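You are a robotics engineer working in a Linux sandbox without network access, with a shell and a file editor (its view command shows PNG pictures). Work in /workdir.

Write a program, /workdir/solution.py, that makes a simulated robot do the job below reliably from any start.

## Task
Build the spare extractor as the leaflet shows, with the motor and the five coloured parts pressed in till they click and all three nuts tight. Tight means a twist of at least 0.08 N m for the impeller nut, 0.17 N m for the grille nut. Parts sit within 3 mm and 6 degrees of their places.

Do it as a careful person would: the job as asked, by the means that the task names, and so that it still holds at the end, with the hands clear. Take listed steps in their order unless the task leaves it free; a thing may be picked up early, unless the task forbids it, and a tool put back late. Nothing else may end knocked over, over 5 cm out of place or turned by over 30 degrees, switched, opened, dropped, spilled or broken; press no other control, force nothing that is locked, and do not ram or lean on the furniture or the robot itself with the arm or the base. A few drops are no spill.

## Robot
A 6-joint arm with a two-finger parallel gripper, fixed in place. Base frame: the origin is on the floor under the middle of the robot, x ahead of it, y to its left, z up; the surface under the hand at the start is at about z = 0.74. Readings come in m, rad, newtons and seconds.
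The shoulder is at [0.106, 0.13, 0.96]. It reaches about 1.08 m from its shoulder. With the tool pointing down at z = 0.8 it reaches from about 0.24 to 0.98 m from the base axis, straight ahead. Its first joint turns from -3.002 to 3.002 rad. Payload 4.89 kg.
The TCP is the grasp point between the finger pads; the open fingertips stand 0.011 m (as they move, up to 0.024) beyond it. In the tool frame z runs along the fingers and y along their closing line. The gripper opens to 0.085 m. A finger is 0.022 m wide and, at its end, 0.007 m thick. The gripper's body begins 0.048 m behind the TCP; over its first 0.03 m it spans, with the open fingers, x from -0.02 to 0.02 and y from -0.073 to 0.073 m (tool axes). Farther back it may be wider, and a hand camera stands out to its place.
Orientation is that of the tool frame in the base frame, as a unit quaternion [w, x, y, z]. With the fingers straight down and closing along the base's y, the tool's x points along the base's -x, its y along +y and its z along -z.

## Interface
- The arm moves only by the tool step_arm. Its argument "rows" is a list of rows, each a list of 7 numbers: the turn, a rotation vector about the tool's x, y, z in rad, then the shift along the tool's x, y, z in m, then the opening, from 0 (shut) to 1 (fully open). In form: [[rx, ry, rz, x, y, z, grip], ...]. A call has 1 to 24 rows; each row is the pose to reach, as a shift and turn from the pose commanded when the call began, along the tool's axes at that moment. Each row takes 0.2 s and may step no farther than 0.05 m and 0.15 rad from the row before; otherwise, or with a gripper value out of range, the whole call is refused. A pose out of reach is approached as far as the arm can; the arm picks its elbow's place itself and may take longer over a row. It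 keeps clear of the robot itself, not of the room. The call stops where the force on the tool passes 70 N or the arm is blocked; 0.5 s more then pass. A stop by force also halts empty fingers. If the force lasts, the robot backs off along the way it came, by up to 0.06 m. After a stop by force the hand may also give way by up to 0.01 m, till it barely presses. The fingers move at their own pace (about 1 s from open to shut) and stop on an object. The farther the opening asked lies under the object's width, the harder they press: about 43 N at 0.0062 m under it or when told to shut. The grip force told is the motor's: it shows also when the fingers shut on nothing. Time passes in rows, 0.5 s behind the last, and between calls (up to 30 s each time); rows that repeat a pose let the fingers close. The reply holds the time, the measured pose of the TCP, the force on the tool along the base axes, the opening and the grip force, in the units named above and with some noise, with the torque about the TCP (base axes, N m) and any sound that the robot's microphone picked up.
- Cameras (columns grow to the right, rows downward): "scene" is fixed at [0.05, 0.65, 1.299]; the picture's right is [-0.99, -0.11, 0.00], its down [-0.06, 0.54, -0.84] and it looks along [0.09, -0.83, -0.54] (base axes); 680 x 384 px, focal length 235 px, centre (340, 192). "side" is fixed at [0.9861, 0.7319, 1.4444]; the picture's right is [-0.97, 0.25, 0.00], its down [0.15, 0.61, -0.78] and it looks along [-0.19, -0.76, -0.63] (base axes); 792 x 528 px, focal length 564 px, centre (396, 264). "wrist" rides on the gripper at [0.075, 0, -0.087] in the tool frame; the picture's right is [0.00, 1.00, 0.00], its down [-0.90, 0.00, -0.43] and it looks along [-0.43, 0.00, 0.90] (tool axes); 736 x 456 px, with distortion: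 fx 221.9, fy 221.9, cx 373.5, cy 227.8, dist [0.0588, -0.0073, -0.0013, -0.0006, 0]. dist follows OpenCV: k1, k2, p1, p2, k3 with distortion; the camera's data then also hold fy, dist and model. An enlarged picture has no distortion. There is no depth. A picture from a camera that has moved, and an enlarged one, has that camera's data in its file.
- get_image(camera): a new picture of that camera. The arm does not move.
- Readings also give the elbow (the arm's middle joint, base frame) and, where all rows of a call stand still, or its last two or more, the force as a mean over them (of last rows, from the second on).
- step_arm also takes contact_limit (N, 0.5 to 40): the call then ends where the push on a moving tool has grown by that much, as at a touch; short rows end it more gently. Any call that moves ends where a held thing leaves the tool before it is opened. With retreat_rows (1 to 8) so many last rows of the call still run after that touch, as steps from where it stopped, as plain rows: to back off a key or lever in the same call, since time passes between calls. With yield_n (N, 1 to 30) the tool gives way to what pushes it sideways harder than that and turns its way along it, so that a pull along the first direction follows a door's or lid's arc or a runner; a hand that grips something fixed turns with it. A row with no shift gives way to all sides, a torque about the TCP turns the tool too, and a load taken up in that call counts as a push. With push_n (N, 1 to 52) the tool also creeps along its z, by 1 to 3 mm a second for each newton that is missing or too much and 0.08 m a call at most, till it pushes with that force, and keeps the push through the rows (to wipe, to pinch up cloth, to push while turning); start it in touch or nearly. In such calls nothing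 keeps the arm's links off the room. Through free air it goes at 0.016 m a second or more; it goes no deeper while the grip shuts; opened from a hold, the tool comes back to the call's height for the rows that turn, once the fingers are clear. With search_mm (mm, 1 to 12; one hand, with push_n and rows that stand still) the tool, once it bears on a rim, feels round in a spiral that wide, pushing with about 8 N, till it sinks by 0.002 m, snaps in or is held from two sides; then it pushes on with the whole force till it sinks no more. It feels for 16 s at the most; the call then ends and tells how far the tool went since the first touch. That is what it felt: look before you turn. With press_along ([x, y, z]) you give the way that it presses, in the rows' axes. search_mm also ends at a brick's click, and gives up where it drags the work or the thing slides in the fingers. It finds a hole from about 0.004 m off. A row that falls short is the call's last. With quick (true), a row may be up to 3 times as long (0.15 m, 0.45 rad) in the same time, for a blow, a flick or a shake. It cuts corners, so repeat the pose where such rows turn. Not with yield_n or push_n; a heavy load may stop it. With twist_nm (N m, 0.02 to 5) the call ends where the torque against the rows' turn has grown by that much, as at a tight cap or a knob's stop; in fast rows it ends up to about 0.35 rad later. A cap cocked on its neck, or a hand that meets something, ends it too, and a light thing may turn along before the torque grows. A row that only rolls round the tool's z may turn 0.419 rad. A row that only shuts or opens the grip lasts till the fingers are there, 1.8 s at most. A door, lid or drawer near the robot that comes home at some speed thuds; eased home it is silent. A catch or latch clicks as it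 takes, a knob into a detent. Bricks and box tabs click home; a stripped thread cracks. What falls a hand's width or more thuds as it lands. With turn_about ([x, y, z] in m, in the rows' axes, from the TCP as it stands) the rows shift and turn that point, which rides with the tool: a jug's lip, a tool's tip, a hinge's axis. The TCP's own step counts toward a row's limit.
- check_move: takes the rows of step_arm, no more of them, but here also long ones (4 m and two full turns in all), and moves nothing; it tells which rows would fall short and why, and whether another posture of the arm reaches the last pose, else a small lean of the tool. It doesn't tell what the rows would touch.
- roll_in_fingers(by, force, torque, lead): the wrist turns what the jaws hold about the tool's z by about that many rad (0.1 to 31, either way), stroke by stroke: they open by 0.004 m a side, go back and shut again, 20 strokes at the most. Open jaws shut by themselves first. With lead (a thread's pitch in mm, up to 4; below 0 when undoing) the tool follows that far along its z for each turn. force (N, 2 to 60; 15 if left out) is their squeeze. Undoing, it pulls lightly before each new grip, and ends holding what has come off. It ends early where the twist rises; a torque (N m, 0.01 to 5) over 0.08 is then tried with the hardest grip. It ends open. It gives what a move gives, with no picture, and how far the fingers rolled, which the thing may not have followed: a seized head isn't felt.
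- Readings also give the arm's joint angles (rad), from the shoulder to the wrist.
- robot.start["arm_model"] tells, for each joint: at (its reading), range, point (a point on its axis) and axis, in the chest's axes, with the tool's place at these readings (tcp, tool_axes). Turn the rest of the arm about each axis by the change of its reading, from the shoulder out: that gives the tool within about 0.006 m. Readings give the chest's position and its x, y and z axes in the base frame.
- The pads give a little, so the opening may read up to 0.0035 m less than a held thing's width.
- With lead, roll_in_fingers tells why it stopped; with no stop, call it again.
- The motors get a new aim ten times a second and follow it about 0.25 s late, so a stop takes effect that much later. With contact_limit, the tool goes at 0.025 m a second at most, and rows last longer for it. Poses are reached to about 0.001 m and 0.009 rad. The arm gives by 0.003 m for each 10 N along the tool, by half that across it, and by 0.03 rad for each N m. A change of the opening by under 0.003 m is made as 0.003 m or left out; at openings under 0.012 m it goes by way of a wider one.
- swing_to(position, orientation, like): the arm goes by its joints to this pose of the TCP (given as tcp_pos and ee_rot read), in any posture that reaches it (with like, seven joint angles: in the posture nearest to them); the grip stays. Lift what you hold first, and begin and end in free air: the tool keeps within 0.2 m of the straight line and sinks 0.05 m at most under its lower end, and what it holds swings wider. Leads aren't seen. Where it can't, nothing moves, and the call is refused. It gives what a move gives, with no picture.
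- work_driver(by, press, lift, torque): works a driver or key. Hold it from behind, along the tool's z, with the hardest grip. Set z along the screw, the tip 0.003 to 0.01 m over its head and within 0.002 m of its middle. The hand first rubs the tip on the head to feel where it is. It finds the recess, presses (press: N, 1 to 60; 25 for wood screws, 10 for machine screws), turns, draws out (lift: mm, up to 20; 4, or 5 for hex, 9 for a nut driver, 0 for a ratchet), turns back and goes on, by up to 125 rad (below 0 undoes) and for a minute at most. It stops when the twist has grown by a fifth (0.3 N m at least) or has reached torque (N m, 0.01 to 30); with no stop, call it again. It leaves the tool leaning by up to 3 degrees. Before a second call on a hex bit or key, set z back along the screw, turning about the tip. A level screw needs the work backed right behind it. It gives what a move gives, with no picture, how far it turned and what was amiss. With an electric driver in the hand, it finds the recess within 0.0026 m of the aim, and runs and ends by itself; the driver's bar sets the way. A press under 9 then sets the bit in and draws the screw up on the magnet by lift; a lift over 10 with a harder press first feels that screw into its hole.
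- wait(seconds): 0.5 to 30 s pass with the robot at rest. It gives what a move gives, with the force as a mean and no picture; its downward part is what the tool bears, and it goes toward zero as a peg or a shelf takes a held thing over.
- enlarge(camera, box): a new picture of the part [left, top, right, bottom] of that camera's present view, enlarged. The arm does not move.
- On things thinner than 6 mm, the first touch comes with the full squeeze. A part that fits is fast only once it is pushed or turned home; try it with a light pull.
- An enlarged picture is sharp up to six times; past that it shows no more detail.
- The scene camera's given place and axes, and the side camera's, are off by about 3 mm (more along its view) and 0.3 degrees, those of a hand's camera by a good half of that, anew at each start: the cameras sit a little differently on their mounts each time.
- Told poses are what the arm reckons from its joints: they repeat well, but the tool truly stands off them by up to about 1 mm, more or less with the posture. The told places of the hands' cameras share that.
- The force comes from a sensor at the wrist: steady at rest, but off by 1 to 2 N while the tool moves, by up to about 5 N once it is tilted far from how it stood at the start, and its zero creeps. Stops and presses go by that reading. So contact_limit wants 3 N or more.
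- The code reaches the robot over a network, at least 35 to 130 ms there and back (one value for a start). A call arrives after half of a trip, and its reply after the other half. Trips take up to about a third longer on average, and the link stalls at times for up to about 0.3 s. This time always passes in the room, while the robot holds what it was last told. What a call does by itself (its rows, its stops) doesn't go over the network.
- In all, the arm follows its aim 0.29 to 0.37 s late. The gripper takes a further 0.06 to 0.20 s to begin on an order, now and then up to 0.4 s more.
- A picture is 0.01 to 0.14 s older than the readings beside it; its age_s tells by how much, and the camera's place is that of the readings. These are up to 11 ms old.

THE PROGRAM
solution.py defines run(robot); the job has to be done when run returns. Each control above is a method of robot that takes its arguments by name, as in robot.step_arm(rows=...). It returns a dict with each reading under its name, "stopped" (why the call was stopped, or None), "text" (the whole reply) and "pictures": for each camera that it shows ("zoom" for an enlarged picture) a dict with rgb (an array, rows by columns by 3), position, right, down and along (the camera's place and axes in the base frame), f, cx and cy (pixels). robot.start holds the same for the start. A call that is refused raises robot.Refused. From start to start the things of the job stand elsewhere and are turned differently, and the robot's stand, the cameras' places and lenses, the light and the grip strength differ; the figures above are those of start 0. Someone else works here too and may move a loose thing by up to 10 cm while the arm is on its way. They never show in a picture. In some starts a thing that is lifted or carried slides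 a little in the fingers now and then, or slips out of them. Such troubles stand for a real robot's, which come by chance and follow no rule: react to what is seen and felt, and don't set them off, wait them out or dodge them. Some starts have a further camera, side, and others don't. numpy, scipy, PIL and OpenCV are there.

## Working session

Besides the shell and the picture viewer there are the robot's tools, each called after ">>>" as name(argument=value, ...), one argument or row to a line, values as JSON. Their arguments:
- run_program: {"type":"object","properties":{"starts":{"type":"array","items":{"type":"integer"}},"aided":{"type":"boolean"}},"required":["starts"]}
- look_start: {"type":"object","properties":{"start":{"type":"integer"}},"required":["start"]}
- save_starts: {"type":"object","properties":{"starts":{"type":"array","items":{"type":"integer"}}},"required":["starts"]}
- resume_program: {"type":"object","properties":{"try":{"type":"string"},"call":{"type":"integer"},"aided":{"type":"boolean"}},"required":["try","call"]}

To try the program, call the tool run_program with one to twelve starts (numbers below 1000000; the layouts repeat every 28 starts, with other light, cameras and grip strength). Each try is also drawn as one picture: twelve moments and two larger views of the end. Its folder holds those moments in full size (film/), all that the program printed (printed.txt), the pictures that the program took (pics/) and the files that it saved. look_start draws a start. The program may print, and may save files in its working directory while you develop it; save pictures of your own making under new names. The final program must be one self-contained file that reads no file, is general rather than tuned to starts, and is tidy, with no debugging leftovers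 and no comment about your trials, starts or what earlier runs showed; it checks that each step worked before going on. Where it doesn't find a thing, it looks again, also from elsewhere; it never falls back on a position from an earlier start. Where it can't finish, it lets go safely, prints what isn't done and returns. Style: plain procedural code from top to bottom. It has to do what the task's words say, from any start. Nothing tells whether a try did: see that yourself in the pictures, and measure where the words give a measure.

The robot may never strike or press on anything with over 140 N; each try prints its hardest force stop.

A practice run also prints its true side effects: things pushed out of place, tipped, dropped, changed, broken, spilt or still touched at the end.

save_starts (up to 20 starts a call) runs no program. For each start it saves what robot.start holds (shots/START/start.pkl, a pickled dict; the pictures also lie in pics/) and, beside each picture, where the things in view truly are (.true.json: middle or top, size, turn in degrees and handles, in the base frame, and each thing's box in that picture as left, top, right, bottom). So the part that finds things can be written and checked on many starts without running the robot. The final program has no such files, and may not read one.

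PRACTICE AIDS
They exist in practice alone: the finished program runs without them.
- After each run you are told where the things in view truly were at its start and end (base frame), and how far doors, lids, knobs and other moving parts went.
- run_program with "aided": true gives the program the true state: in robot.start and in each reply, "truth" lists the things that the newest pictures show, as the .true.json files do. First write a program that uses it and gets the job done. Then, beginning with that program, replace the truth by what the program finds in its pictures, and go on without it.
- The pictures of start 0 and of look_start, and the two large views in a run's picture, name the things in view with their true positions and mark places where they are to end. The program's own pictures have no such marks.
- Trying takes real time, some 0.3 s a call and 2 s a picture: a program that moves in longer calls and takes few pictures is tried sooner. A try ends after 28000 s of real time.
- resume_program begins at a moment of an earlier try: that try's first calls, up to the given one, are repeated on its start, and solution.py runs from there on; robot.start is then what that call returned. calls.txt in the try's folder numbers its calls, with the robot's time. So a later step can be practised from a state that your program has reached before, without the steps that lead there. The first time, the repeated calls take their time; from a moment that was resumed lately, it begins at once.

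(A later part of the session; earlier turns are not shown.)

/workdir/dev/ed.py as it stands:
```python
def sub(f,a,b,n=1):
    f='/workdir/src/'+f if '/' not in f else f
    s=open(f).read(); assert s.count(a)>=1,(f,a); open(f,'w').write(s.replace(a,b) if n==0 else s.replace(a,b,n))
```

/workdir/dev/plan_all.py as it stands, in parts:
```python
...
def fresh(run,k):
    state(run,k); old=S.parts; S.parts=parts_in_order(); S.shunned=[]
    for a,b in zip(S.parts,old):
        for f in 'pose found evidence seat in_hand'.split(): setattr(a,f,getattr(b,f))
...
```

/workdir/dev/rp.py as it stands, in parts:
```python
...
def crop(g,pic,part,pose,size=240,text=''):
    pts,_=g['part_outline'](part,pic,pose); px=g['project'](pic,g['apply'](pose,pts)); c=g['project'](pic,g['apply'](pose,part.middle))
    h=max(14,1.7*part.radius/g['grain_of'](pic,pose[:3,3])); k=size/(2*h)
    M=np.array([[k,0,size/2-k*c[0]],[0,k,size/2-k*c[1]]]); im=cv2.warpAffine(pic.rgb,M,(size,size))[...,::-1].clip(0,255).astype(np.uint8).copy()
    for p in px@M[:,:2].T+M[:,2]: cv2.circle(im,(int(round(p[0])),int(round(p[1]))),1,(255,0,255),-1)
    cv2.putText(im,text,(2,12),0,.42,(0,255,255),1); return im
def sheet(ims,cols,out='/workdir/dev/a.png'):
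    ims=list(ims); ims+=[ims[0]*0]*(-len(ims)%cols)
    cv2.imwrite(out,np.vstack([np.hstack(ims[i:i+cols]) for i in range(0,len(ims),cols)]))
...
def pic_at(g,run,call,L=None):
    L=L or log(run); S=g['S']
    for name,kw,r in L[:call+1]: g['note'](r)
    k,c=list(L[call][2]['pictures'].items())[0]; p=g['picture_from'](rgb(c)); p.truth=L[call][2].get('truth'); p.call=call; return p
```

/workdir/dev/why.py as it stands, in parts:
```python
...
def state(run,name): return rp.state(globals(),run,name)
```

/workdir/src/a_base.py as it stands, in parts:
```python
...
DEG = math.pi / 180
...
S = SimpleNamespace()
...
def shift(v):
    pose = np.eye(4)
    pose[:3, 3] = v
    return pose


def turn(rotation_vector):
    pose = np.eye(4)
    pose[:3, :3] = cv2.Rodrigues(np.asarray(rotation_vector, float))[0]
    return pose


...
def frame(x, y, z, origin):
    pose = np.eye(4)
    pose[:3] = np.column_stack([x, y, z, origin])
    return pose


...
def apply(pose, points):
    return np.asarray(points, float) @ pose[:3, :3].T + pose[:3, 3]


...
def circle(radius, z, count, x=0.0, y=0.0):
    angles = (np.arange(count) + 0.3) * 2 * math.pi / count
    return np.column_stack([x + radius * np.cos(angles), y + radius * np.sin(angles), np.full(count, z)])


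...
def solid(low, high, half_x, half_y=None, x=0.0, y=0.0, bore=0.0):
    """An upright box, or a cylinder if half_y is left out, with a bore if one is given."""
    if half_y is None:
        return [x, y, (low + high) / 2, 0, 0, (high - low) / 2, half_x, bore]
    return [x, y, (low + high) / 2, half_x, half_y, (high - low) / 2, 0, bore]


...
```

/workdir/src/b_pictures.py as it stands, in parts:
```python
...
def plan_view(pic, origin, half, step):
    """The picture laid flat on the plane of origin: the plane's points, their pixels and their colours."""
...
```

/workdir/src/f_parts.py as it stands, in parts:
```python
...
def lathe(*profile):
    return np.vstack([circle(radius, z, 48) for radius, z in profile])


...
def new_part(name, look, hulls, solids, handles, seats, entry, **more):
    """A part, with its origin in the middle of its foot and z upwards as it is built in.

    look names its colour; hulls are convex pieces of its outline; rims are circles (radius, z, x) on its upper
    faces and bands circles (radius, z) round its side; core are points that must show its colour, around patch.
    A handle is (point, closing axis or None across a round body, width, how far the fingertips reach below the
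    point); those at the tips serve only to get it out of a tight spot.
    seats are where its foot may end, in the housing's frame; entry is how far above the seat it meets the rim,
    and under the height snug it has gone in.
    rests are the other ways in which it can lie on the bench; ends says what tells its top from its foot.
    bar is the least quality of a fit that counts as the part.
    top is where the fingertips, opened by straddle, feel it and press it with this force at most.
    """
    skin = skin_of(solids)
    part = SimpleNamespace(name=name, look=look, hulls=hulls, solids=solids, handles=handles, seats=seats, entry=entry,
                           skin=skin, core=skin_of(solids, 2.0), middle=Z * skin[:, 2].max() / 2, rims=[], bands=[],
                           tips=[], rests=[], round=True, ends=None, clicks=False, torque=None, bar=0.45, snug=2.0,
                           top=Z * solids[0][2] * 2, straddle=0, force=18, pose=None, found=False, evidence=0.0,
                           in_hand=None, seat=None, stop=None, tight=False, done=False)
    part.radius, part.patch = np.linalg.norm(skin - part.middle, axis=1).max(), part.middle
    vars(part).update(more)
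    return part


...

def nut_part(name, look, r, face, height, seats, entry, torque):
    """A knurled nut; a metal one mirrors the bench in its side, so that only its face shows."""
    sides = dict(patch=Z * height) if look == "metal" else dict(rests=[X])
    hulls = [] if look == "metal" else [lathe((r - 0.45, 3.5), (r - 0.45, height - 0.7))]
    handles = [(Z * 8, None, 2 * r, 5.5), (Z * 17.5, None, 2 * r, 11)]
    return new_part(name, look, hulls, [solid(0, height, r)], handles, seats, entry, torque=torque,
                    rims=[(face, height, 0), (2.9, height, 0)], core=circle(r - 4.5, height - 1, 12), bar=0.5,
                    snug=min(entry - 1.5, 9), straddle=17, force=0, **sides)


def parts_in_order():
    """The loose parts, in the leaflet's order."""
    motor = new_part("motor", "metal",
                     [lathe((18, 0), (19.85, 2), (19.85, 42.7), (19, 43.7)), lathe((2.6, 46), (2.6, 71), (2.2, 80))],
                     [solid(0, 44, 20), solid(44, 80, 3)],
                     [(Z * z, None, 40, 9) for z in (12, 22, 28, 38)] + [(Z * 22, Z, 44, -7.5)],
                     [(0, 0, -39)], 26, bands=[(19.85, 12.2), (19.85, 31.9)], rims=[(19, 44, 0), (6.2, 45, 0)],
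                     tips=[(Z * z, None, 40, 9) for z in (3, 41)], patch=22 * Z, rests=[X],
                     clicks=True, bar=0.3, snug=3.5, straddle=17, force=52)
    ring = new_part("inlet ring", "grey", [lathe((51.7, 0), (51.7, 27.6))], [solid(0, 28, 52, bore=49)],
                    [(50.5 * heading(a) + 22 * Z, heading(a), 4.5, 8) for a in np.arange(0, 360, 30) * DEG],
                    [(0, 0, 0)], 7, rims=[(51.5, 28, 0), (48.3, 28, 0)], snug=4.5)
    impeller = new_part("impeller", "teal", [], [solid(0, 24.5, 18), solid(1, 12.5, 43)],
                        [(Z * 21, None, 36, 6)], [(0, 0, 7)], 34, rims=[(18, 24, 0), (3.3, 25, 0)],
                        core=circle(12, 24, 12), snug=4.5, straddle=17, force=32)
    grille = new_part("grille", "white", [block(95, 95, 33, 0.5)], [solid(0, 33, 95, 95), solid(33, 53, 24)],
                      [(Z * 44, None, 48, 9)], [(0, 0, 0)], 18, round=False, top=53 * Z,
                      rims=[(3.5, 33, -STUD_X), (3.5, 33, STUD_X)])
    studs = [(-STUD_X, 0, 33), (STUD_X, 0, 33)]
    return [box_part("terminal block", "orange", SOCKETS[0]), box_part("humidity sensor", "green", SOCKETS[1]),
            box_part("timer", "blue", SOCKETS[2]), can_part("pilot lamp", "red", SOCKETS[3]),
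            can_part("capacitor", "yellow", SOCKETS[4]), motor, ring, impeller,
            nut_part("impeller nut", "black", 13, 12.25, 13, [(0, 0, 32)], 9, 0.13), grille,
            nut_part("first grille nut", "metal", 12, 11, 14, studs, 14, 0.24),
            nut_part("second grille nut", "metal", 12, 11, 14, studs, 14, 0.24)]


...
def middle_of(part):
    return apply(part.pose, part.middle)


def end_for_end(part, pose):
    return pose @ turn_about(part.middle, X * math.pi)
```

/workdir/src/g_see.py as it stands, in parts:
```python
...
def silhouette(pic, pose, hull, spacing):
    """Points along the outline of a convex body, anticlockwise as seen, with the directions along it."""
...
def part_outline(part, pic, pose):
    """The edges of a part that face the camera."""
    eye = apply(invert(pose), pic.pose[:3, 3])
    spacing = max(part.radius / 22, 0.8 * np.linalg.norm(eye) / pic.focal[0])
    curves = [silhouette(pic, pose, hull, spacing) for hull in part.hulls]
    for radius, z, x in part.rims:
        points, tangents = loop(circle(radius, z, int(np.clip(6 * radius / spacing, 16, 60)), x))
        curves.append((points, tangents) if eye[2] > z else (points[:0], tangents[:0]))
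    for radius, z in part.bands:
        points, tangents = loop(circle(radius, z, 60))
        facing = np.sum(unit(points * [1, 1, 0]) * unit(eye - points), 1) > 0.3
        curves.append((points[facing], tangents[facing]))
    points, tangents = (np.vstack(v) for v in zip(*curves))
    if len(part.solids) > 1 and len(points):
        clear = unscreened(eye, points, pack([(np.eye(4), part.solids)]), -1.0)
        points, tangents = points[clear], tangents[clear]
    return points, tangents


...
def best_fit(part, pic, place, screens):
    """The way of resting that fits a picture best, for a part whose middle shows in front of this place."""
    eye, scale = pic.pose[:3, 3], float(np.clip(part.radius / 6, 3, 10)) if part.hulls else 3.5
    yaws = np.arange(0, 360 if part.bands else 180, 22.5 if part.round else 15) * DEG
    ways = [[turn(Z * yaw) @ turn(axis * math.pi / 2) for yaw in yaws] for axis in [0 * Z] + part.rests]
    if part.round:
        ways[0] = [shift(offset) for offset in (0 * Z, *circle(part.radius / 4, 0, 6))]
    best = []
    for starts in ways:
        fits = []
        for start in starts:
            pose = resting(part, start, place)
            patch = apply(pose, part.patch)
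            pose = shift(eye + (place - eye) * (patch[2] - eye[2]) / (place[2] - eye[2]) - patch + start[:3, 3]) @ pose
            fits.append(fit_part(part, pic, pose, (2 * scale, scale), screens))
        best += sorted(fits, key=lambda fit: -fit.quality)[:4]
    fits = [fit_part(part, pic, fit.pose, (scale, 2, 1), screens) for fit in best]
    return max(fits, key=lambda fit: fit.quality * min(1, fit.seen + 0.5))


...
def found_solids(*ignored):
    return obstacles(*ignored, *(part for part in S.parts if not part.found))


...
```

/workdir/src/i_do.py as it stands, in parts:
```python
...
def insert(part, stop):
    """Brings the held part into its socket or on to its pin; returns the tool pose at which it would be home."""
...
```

View /workdir/dev/a.png

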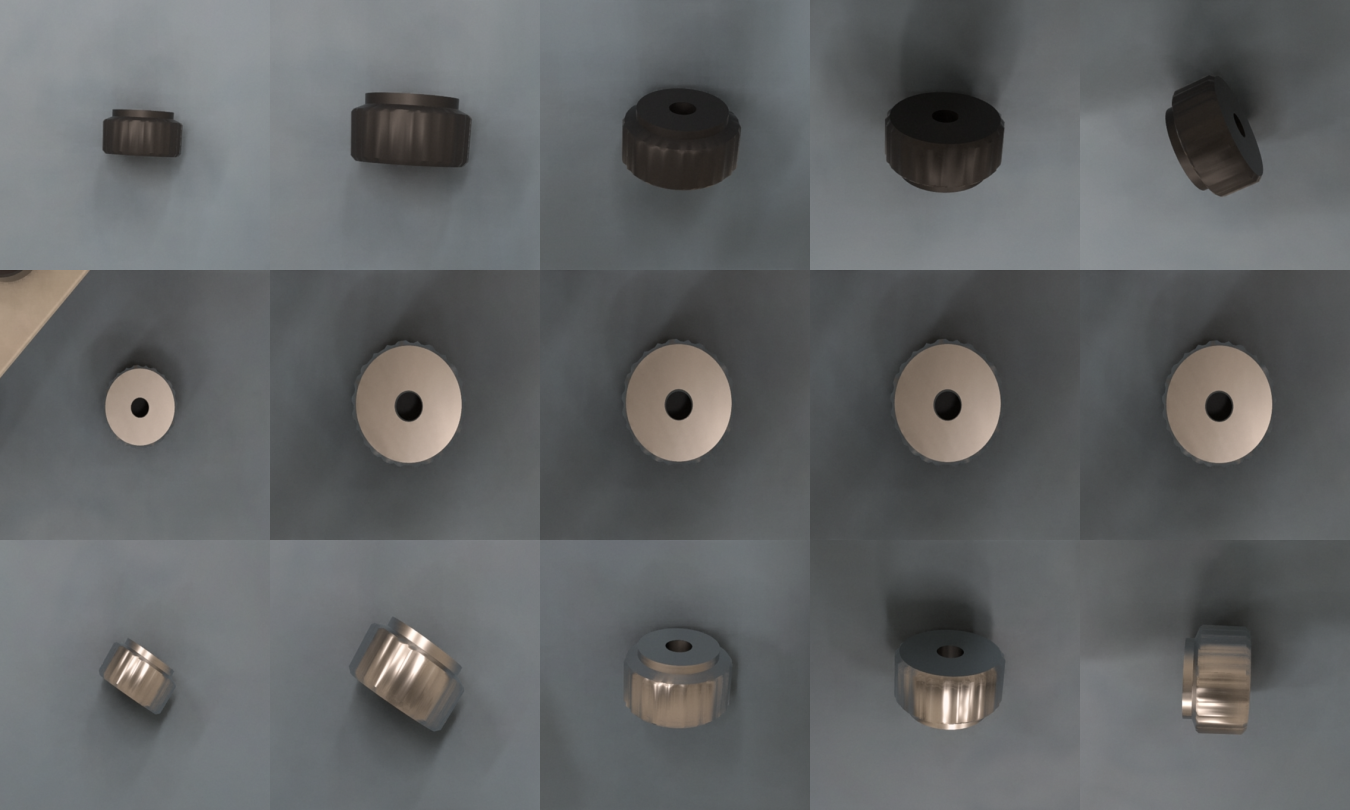

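```bash
cd /workdir; tail -2 runs/040_start127/calls.txt | cut -c1-150; grep -n "patch\|\.core\|\.rests\|\.bands" src/[a-j]_*.py | cut -c1-170; python - <<'E'
import sys; sys.path.insert(0,'dev')
from why import *
state('040_start127','impeller nut0'); L=rp.log('040_start127')
ims=[]
for c,i in ((30,8),(88,11)):
    pic=rp.pic_at(globals(),'040_start127',c,L); part=S.parts[i]
    o=part.pose.copy(); a=o[:3,2]; 
    for h in (0,):
        org=frame(np.cross(a,Z),a,Z,middle_of(part)); pts,px,rgb=plan_view(pic,org,16,0.05)
        im=rgb[...,::-1].clip(0,255).astype(np.uint8).copy(); im=cv2.convertScaleAbs(im,alpha=1.5)
        for k in range(-15,16,5):
            cv2.line(im,(320+k*20,0),(320+k*20,640),(0,255,255),1); cv2.line(im,(0,320+k*20),(640,320+k*20),(0,255,255),1)
        ims.append(im); print(pic.pose[:3,3]-middle_of(part),a)
rp.sheet(ims,2)
E
```

```text
708 1241.6 s get_image
709 1241.7 s enlarge
src/f_parts.py:35:    faces and bands circles (radius, z) round its side; core are points that must show its colour, around patch.
src/f_parts.py:50:    part.radius, part.patch = np.linalg.norm(skin - part.middle, axis=1).max(), part.middle
src/f_parts.py:76:    sides = dict(patch=Z * height) if look == "metal" else dict(rests=[X])
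src/f_parts.py:91:                     tips=[(Z * z, None, 40, 9) for z in (3, 41)], patch=22 * Z, rests=[X],
src/g_see.py:50:    for radius, z in part.bands:
src/g_see.py:88:    fit.likeness, fit.seen = likeness(part, pic, apply(fit.pose, part.core), screens)
src/g_see.py:97:    yaws = np.arange(0, 360 if part.bands else 180, 22.5 if part.round else 15) * DEG
src/g_see.py:98:    ways = [[turn(Z * yaw) @ turn(axis * math.pi / 2) for yaw in yaws] for axis in [0 * Z] + part.rests]
src/g_see.py:106:            patch = apply(pose, part.patch)
src/g_see.py:107:            pose = shift(eye + (place - eye) * (patch[2] - eye[2]) / (place[2] - eye[2]) - patch + start[:3, 3]) @ pose
src/g_see.py:115:    """Places in a flat view where a patch of the part's colour and size lies, best first."""
src/g_see.py:206:                part.found = fit.likeness > 0.5 and identify(part, apply(fit.pose, part.patch))
src/g_see.py:219:            if fit.quality > 0.7 * part.bar and fit.seen > 0.4 and identify(part, apply(fit.pose, part.patch)):
src/g_see.py:246:        place = apply(part.pose, part.patch)
src/g_see.py:249:        near = part.found and np.linalg.norm(apply(part.pose, part.patch) - place) < 30
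src/g_see.py:250:        if near and identify(part, apply(part.pose, part.patch)):
[  1.28  -1.09 149.89] [ 0.3  -0.95  0.  ]
[  1.43  -0.67 150.15] [-0.13 -0.99  0.  ]
```

View /workdir/dev/a.png

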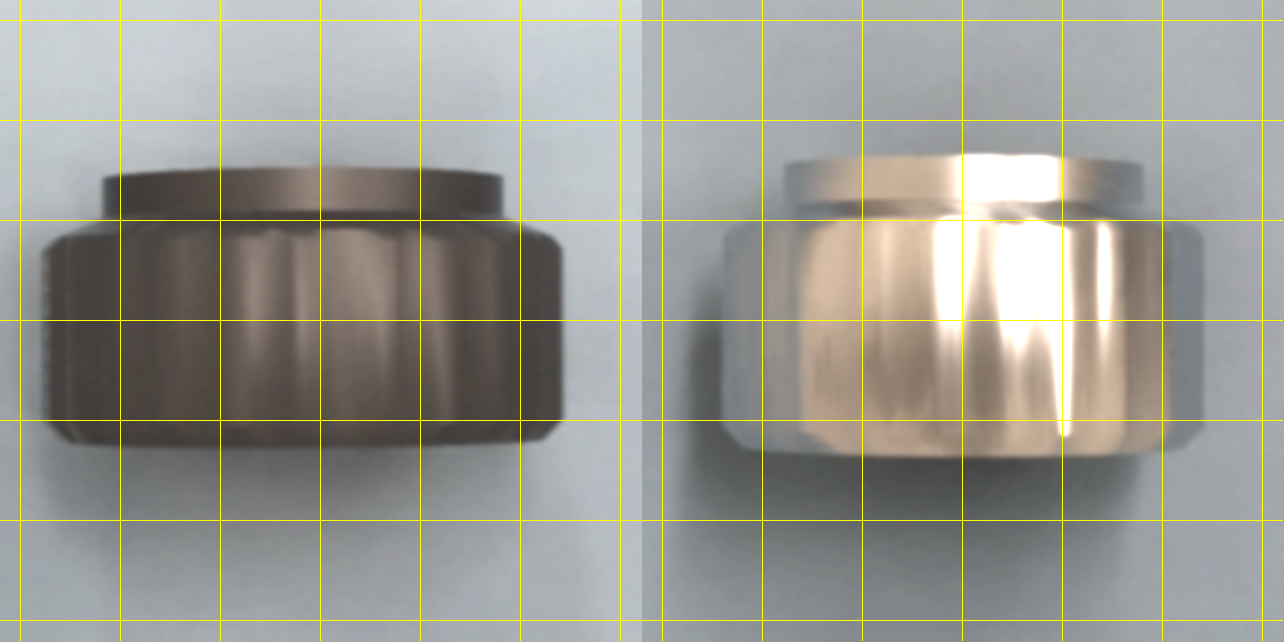

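```bash
cd /workdir; python - <<'E'
import sys; sys.path.insert(0,'dev')
from ed import sub
s=open('src/f_parts.py').read(); i=s.index('def nut_part'); j=s.index('def parts_in_order')
s=s[:i]+'''def nut_part(name, look, r, face, height, seats, entry, torque):
    """A knurled nut with a boss at its foot; a metal one mirrors the bench in its side while it stands."""
    knurl, boss = lathe((r - 0.45, 3.5), (r - 0.45, height - 0.7)), lathe((r - 3, 0), (r - 3, 2.2))
    hulls, flanks = ([], [knurl, boss]) if look == "metal" else ([knurl], [boss])
    handles = [(Z * 8, None, 2 * r, 5.5), (Z * 17.5, None, 2 * r, 11)]
    rims = [(face, height, 0), (2.9, height, 0), (r - 3, 0, 0), (2.9, 0, 0), (r - 1, 3, 0)]
    core = [circle(r - 4.5, height - 1, 12), circle(r - 5.5, 1, 12)] + [circle(r - 1, z, 24) for z in (5, 7.5, 10)]
    return new_part(name, look, hulls, [solid(0, height, r)], handles, seats, entry, torque=torque, flanks=flanks,
                    rims=rims, core=np.vstack(core), rests=[X, 2 * X], bar=0.5, snug=min(entry - 1.5, 9),
                    straddle=17, force=0)


'''+s[j:]
open('src/f_parts.py','w').write(s)
sub('f_parts.py','''    look names its colour; hulls are convex pieces of its outline; rims are circles (radius, z, x) on its upper
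    faces and bands circles (radius, z) round its side; core are points that must show its colour, around patch.
''','''    look names its colour; hulls are convex pieces of its outline, and flanks those that show only when it lies;
    rims are circles (radius, z, x) on its end faces and bands circles (radius, z) round its side.
    core are points that must show its colour, around patch.
''')
sub('f_parts.py','''                           tips=[], rests=[], round=True, ends=None, clicks=False, torque=None, bar=0.45, snug=2.0,
                           top=Z * solids[0][2] * 2, straddle=0, force=18, pose=None, found=False, evidence=0.0,
                           in_hand=None, seat=None, stop=None, tight=False, done=False)
''','''                           flanks=[], tips=[], rests=[], round=True, ends=None, clicks=False, torque=None, bar=0.45,
                           snug=2.0, top=Z * solids[0][2] * 2, straddle=0, force=18, pose=None, found=False,
                           evidence=0.0, in_hand=None, seat=None, stop=None, tight=False, done=False)
''')
sub('f_parts.py','''def end_for_end''','''def core_at(part, pose):
    """The points that must show a part's colour; a nut shows it only uppermost."""
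    core = apply(pose, part.core)
    return core[core[:, 2] > core[:, 2].max() - 1.5] if part.torque else core


def patch_at(part, pose):
    """The middle of what shows of a part."""
    return apply(pose, part.patch) if part.hulls or not part.torque else core_at(part, pose).mean(0)


def end_for_end''')
sub('g_see.py','''    curves = [silhouette(pic, pose, hull, spacing) for hull in part.hulls]
''','''    curves = [silhouette(pic, pose, hull, spacing) for hull in part.hulls + part.flanks * int(abs(pose[2, 2]) < 0.5)]
''')
sub('g_see.py','''        curves.append((points, tangents) if eye[2] > z else (points[:0], tangents[:0]))
''','''        facing = (eye[2] - z) * (z - part.middle[2]) > 0
        curves.append((points, tangents) if facing else (points[:0], tangents[:0]))
''')
sub('g_see.py','apply(fit.pose, part.core)','core_at(part, fit.pose)')
sub('g_see.py','apply(pose, part.patch)','patch_at(part, pose)',0)
sub('g_see.py','apply(fit.pose, part.patch)','patch_at(part, fit.pose)',0)
sub('g_see.py','apply(part.pose, part.patch)','patch_at(part, part.pose)',0)
sub('g_see.py','''    """The way of resting that fits a picture best, for a part whose middle shows in front of this place."""
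''','''    """The way of resting that fits a picture best, for a part whose middle shows in front of this place.

    A nut stands on its foot unless the hand has lost it.
    """
''')
sub('g_see.py','''    yaws = np.arange(0, 360 if part.bands else 180, 22.5 if part.round else 15) * DEG
    ways = [[turn(Z * yaw) @ turn(axis * math.pi / 2) for yaw in yaws] for axis in [0 * Z] + part.rests]
    if part.round:
        ways[0] = [shift(offset) for offset in (0 * Z, *circle(part.radius / 4, 0, 6))]
    best = []
    for starts in ways:
        fits = []
''','''    yaws = np.arange(0, 360 if part.bands or part.flanks else 180, 22.5 if part.round else 15) * DEG
    best = []
    for axis in [0 * Z] + ([] if part.torque and part.in_hand is None else part.rests):
        rest, fits = turn(axis * math.pi / 2), []
        if part.round and abs(rest[2, 2]) > 0.5:
            starts = [shift(offset) @ rest for offset in (0 * Z, *circle(part.radius / 4, 0, 6))]
        else:
            starts = [turn(Z * yaw) @ rest for yaw in yaws]
''')
E
cat > /tmp/t4.py <<'E'
import sys; sys.path.insert(0,'/workdir/dev')
from plan_all import *
fresh('040_start127','impeller nut0'); L=rp.log('040_start127')
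calls=[(int(l.split()[0]),8 if 'impeller' in l else 10 if 'first' in l else 11) for l in open('/workdir/runs/040_start127/trace.txt') if ' view ' in l]
ims=[]; rng=np.random.default_rng(0)
for c,i in calls:
    pic=rp.pic_at(globals(),'040_start127',c,L); part=S.parts[i]; part.in_hand=np.eye(4)
    eye=pic.pose[:3,3]; pl=patch_at(part,part.pose)+rng.normal(0,1.5,3)*[1,1,0]
    f=best_fit(part,pic,pl,found_solids(part))
    riv=S.parts[10 if i==8 else 8]; r=best_fit(riv,pic,pl,found_solids(part))
    print(c,part.name,f'q {f.quality:.2f} sup {f.support:.2f} like {f.likeness:.2f} out {f.outside:.2f} rival {r.quality:.2f} axis',round(f.pose[:3,2]@part.pose[:3,2],3),apply(f.pose,part.middle)-middle_of(part))
    ims.append(rp.crop(globals(),pic,part,f.pose,260))
rp.sheet(ims,5)
E
python /tmp/t4.py
```

```text
27 impeller nut q 0.45 sup 0.45 like 1.00 out 0.00 rival 0.21 axis 1.0 [0.66 1.14 0.  ]
30 impeller nut q 0.51 sup 0.51 like 1.00 out 0.00 rival 0.19 axis 1.0 [ 0.61  0.82 -0.  ]
33 impeller nut q 0.67 sup 0.67 like 1.00 out 0.00 rival 0.23 axis 1.0 [ 0.66  0.89 -0.  ]
37 impeller nut q 0.62 sup 0.62 like 1.00 out 0.00 rival 0.34 axis 1.0 [0.47 1.24 0.  ]
40 impeller nut q 0.55 sup 0.55 like 1.00 out 0.00 rival 0.28 axis 1.0 [0.35 1.07 0.  ]
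46 first grille nut q 0.90 sup 0.98 like 1.00 out 0.12 rival 0.03 axis 1.0 [-0.14  0.33  0.  ]
49 first grille nut q 0.99 sup 0.99 like 1.00 out 0.01 rival 0.04 axis 1.0 [-0.2   0.09  0.  ]
52 first grille nut q 0.99 sup 0.99 like 1.00 out 0.00 rival 0.03 axis 1.0 [-0.06  0.15  0.  ]
55 first grille nut q 0.98 sup 0.99 like 1.00 out 0.01 rival 0.04 axis 1.0 [-0.26  0.18  0.  ]
58 first grille nut q 0.99 sup 0.99 like 1.00 out 0.01 rival 0.03 axis 1.0 [-0.09 -0.08  0.  ]
85 second grille nut q 0.40 sup 0.46 like 1.00 out 0.19 rival 0.10 axis -1.0 [ 0.46 -1.83 -0.04]
88 second grille nut q 0.42 sup 0.48 like 1.00 out 0.19 rival 0.12 axis 1.0 [ 0.54  0.62 -0.04]
91 second grille nut q 0.62 sup 0.62 like 1.00 out 0.00 rival 0.02 axis 1.0 [ 0.44  0.97 -0.04]
95 second grille nut q 0.52 sup 0.62 like 1.00 out 0.24 rival 0.21 axis 1.0 [ 0.15  0.85 -0.04]
100 second grille nut q 0.43 sup 0.51 like 1.00 out 0.22 rival 0.18 axis 0.999 [ 0.61  0.43 -0.04]
```

View /workdir/dev/a.png

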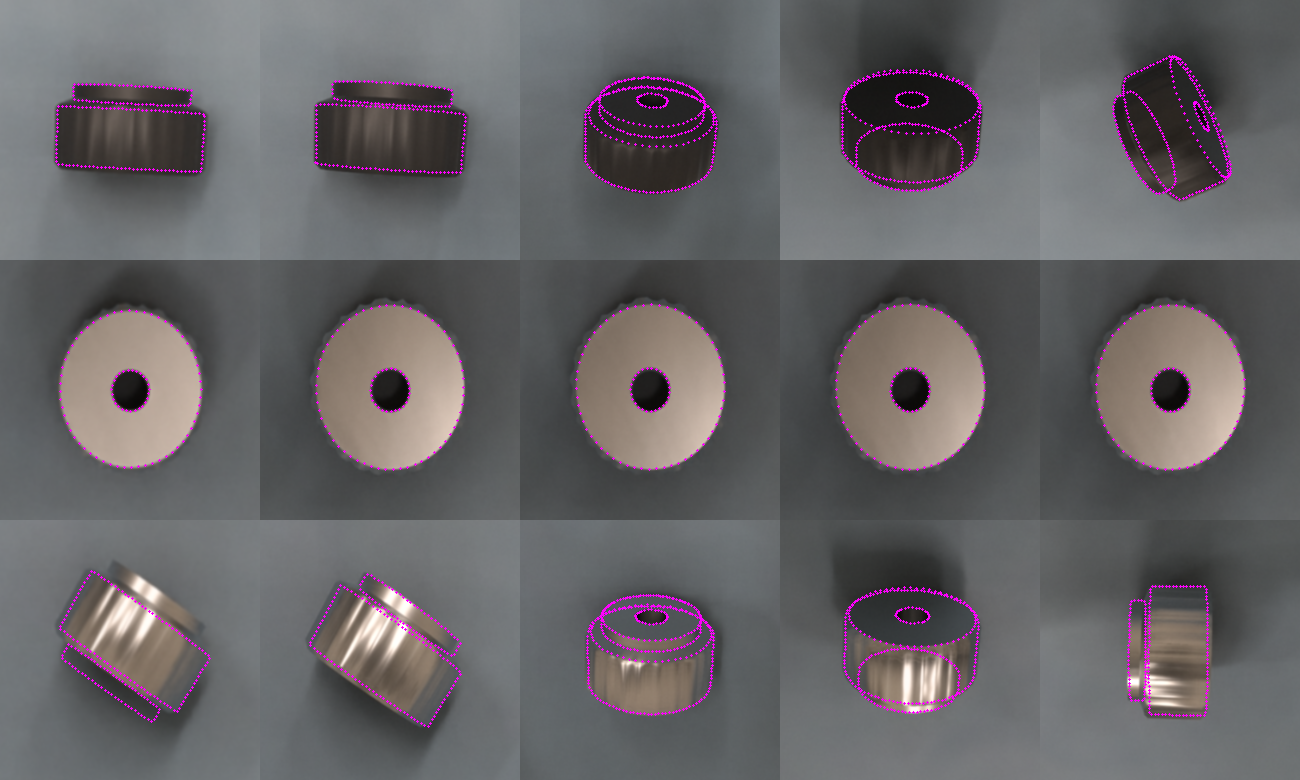

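```bash
cd /workdir; ls; wc -l src/*.py; cat final.sh; cat b.sh; cat /tmp/t4.py
```

```text
__pycache__
b.sh
build.sh
dev
final.sh
pics
runs
shots
solution.py
src
src_v1
src_v2
src_v3
src_v4
start0
   191 src/a_base.py
   165 src/b_pictures.py
   255 src/c_space.py
   144 src/d_housing.py
    61 src/debug.py
    94 src/e_bench.py
   140 src/f_parts.py
   268 src/g_see.py
   237 src/h_plan.py
   310 src/i_do.py
   101 src/j_run.py
    22 src/x_collect.py
    25 src/x_probe.py
    15 src/y_resume.py
    27 src/z_exp.py
  2055 total
#!/bin/bash
cd /workdir/src; cat a_base.py b_pictures.py c_space.py d_housing.py e_bench.py f_parts.py g_see.py h_plan.py i_do.py j_run.py | grep -vE '^\s*(TRACE|SAVE)\(' > ${1:-/workdir/solution.py}
python -m py_compile ${1:-/workdir/solution.py} && wc -l ${1:-/workdir/solution.py}
#!/bin/bash
cd /workdir; ./build.sh a_base.py b_pictures.py c_space.py d_housing.py e_bench.py f_parts.py g_see.py h_plan.py i_do.py j_run.py debug.py
import sys; sys.path.insert(0,'/workdir/dev')
from plan_all import *
fresh('040_start127','impeller nut0'); L=rp.log('040_start127')
calls=[(int(l.split()[0]),8 if 'impeller' in l else 10 if 'first' in l else 11) for l in open('/workdir/runs/040_start127/trace.txt') if ' view ' in l]
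ims=[]; rng=np.random.default_rng(0)
for c,i in calls:
    pic=rp.pic_at(globals(),'040_start127',c,L); part=S.parts[i]; part.in_hand=np.eye(4)
    eye=pic.pose[:3,3]; pl=patch_at(part,part.pose)+rng.normal(0,1.5,3)*[1,1,0]
    f=best_fit(part,pic,pl,found_solids(part))
    riv=S.parts[10 if i==8 else 8]; r=best_fit(riv,pic,pl,found_solids(part))
    print(c,part.name,f'q {f.quality:.2f} sup {f.support:.2f} like {f.likeness:.2f} out {f.outside:.2f} rival {r.quality:.2f} axis',round(f.pose[:3,2]@part.pose[:3,2],3),apply(f.pose,part.middle)-middle_of(part))
    ims.append(rp.crop(globals(),pic,part,f.pose,260))
rp.sheet(ims,5)
```

```bash
cd /workdir; cat src/f_parts.py
```

```text
# ---------------------------------------------------------------- the parts

def lathe(*profile):
    return np.vstack([circle(radius, z, 48) for radius, z in profile])


def block(half_x, half_y, height, edge):
    """Corners of a box with rounded edges."""
    corners = grid((edge - half_x, half_x - edge), (edge - half_y, half_y - edge), (edge, height - edge))
    return (corners[:, None] + edge * unit(grid(*[(-1, 0, 1)] * 3))).reshape(-1, 3)


def skin_of(solids, inset=0.0):
    """Points on the surface of these solids, or a little under it."""
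    points = []
    for x, y, z, half_x, half_y, half_z, radius, bore in solids:
        levels = np.linspace(z - half_z + inset, z + half_z - inset, int(half_z / 6) + 2)
        if radius:
            inner = max(radius - inset, (radius + bore) / 2)
            points += [circle(inner, level, 8 + int(radius / 2), x, y) for level in levels]
        else:
            lines = [np.linspace(inset - half, half - inset, min(int(half / 7) + 2, 14)) for half in (half_x, half_y)]
            face = grid(lines[0], lines[1], levels)
            rim = (abs(face[:, 0]) > half_x - inset - 0.1) | (abs(face[:, 1]) > half_y - inset - 0.1)
            points.append(face[rim] + [x, y, 0])
    return np.vstack(points)


def new_part(name, look, hulls, solids, handles, seats, entry, **more):
    """A part, with its origin in the middle of its foot and z upwards as it is built in.

    look names its colour; hulls are convex pieces of its outline, and flanks those that show only when it lies;
    rims are circles (radius, z, x) on its end faces and bands circles (radius, z) round its side.
    core are points that must show its colour, around patch.
    A handle is (point, closing axis or None across a round body, width, how far the fingertips reach below the
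    point); those at the tips serve only to get it out of a tight spot.
    seats are where its foot may end, in the housing's frame; entry is how far above the seat it meets the rim,
    and under the height snug it has gone in.
    rests are the other ways in which it can lie on the bench; ends says what tells its top from its foot.
    bar is the least quality of a fit that counts as the part.
    top is where the fingertips, opened by straddle, feel it and press it with this force at most.
    """
    skin = skin_of(solids)
    part = SimpleNamespace(name=name, look=look, hulls=hulls, solids=solids, handles=handles, seats=seats, entry=entry,
                           skin=skin, core=skin_of(solids, 2.0), middle=Z * skin[:, 2].max() / 2, rims=[], bands=[],
                           flanks=[], tips=[], rests=[], round=True, ends=None, clicks=False, torque=None, bar=0.45,
                           snug=2.0, top=Z * solids[0][2] * 2, straddle=0, force=18, pose=None, found=False,
                           evidence=0.0, in_hand=None, seat=None, stop=None, tight=False, done=False)
    part.radius, part.patch = np.linalg.norm(skin - part.middle, axis=1).max(), part.middle
    vars(part).update(more)
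    return part


def box_part(name, look, socket):
    x, y, half_x, half_y = *socket[:2], socket[2] - 0.6, socket[3] - 0.6
    handles = [(Z * z, axis, 2 * half, 7) for axis, half in ((Y, half_y), (X, half_x)) for z in (7, 13.5, 20, 23)]
    tips = [(point + side * (half_x - 4) * X, axis, width, 7) for side in (-1, 1)
            for point, axis, width in ((13.5 * Z, Z, 27), *((z * Z, Y, 2 * half_y) for z in (4, 13.5, 23)))]
    tips += [(4 * Z, X, 2 * half_x, 7), (4 * Z, Y, 2 * half_y, 7)]
    return new_part(name, look, [block(half_x - 0.1, half_y - 0.1, 26.8, 1.3) + 0.1 * Z],
                    [solid(0, 27, half_x, half_y)], handles + [(13.5 * Z, Z, 27, 7)], [(x, y, 0)], SOCKET_HEIGHT,
                    tips=tips, rests=[X, Y], round=False, ends="label", clicks=True, snug=7.2, force=52)


def can_part(name, look, socket):
    r = socket[2] - 0.6
    handles = [(Z * z, None, 2 * r, 7) for z in (7, 13.5, 20, 23)] + [(13.5 * Z, Z, 27, 7)]
    return new_part(name, look, [lathe((r - 1.5, 0), (r, 1.5), (r, 25), (r - 2, 27))], [solid(0, 27, r)],
                    handles, [(*socket[:2], 0)], SOCKET_HEIGHT, tips=[(z * Z, None, 2 * r, 7) for z in (2, 25)],
                    rests=[X], ends="chamfer", clicks=True, snug=7.2, force=52)


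def nut_part(name, look, r, face, height, seats, entry, torque):
    """A knurled nut with a boss at its foot; a metal one mirrors the bench in its side while it stands."""
    knurl, boss = lathe((r - 0.45, 3.5), (r - 0.45, height - 0.7)), lathe((r - 3, 0), (r - 3, 2.2))
    hulls, flanks = ([], [knurl, boss]) if look == "metal" else ([knurl], [boss])
    handles = [(Z * 8, None, 2 * r, 5.5), (Z * 17.5, None, 2 * r, 11)]
    rims = [(face, height, 0), (2.9, height, 0), (r - 3, 0, 0), (2.9, 0, 0), (r - 1, 3, 0)]
    core = [circle(r - 4.5, height - 1, 12), circle(r - 5.5, 1, 12)] + [circle(r - 1, z, 24) for z in (5, 7.5, 10)]
    return new_part(name, look, hulls, [solid(0, height, r)], handles, seats, entry, torque=torque, flanks=flanks,
                    rims=rims, core=np.vstack(core), rests=[X, 2 * X], bar=0.5, snug=min(entry - 1.5, 9),
                    straddle=17, force=0)


def parts_in_order():
    """The loose parts, in the leaflet's order."""
    motor = new_part("motor", "metal",
                     [lathe((18, 0), (19.85, 2), (19.85, 42.7), (19, 43.7)), lathe((2.6, 46), (2.6, 71), (2.2, 80))],
                     [solid(0, 44, 20), solid(44, 80, 3)],
                     [(Z * z, None, 40, 9) for z in (12, 22, 28, 38)] + [(Z * 22, Z, 44, -7.5)],
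                     [(0, 0, -39)], 26, bands=[(19.85, 12.2), (19.85, 31.9)], rims=[(19, 44, 0), (6.2, 45, 0)],
                     tips=[(Z * z, None, 40, 9) for z in (3, 41)], patch=22 * Z, rests=[X],
                     clicks=True, bar=0.3, snug=3.5, straddle=17, force=52)
    ring = new_part("inlet ring", "grey", [lathe((51.7, 0), (51.7, 27.6))], [solid(0, 28, 52, bore=49)],
                    [(50.5 * heading(a) + 22 * Z, heading(a), 4.5, 8) for a in np.arange(0, 360, 30) * DEG],
                    [(0, 0, 0)], 7, rims=[(51.5, 28, 0), (48.3, 28, 0)], snug=4.5)
    impeller = new_part("impeller", "teal", [], [solid(0, 24.5, 18), solid(1, 12.5, 43)],
                        [(Z * 21, None, 36, 6)], [(0, 0, 7)], 34, rims=[(18, 24, 0), (3.3, 25, 0)],
                        core=circle(12, 24, 12), snug=4.5, straddle=17, force=32)
    grille = new_part("grille", "white", [block(95, 95, 33, 0.5)], [solid(0, 33, 95, 95), solid(33, 53, 24)],
                      [(Z * 44, None, 48, 9)], [(0, 0, 0)], 18, round=False, top=53 * Z,
                      rims=[(3.5, 33, -STUD_X), (3.5, 33, STUD_X)])
    studs = [(-STUD_X, 0, 33), (STUD_X, 0, 33)]
    return [box_part("terminal block", "orange", SOCKETS[0]), box_part("humidity sensor", "green", SOCKETS[1]),
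            box_part("timer", "blue", SOCKETS[2]), can_part("pilot lamp", "red", SOCKETS[3]),
            can_part("capacitor", "yellow", SOCKETS[4]), motor, ring, impeller,
            nut_part("impeller nut", "black", 13, 12.25, 13, [(0, 0, 32)], 9, 0.13), grille,
            nut_part("first grille nut", "metal", 12, 11, 14, studs, 14, 0.24),
            nut_part("second grille nut", "metal", 12, 11, 14, studs, 14, 0.24)]


def resting(part, rotation, place):
    """The pose of a part that rests on the bench, turned so, with its middle over this place."""
    pose = rotation.copy()
    pose[:3, 3] = 0
    lowest = min(apply(pose, np.vstack([*part.hulls, part.skin]))[:, 2])
    middle = apply(pose, part.middle)
    pose[:3, 3] = [place[0] - middle[0], place[1] - middle[1], S.bench - lowest]
    return pose


def middle_of(part):
    return apply(part.pose, part.middle)


def core_at(part, pose):
    """The points that must show a part's colour; a nut shows it only uppermost."""
    core = apply(pose, part.core)
    return core[core[:, 2] > core[:, 2].max() - 1.5] if part.torque else core


def patch_at(part, pose):
    """The middle of what shows of a part."""
    return apply(pose, part.patch) if part.hulls or not part.torque else core_at(part, pose).mean(0)


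def end_for_end(part, pose):
    return pose @ turn_about(part.middle, X * math.pi)
```

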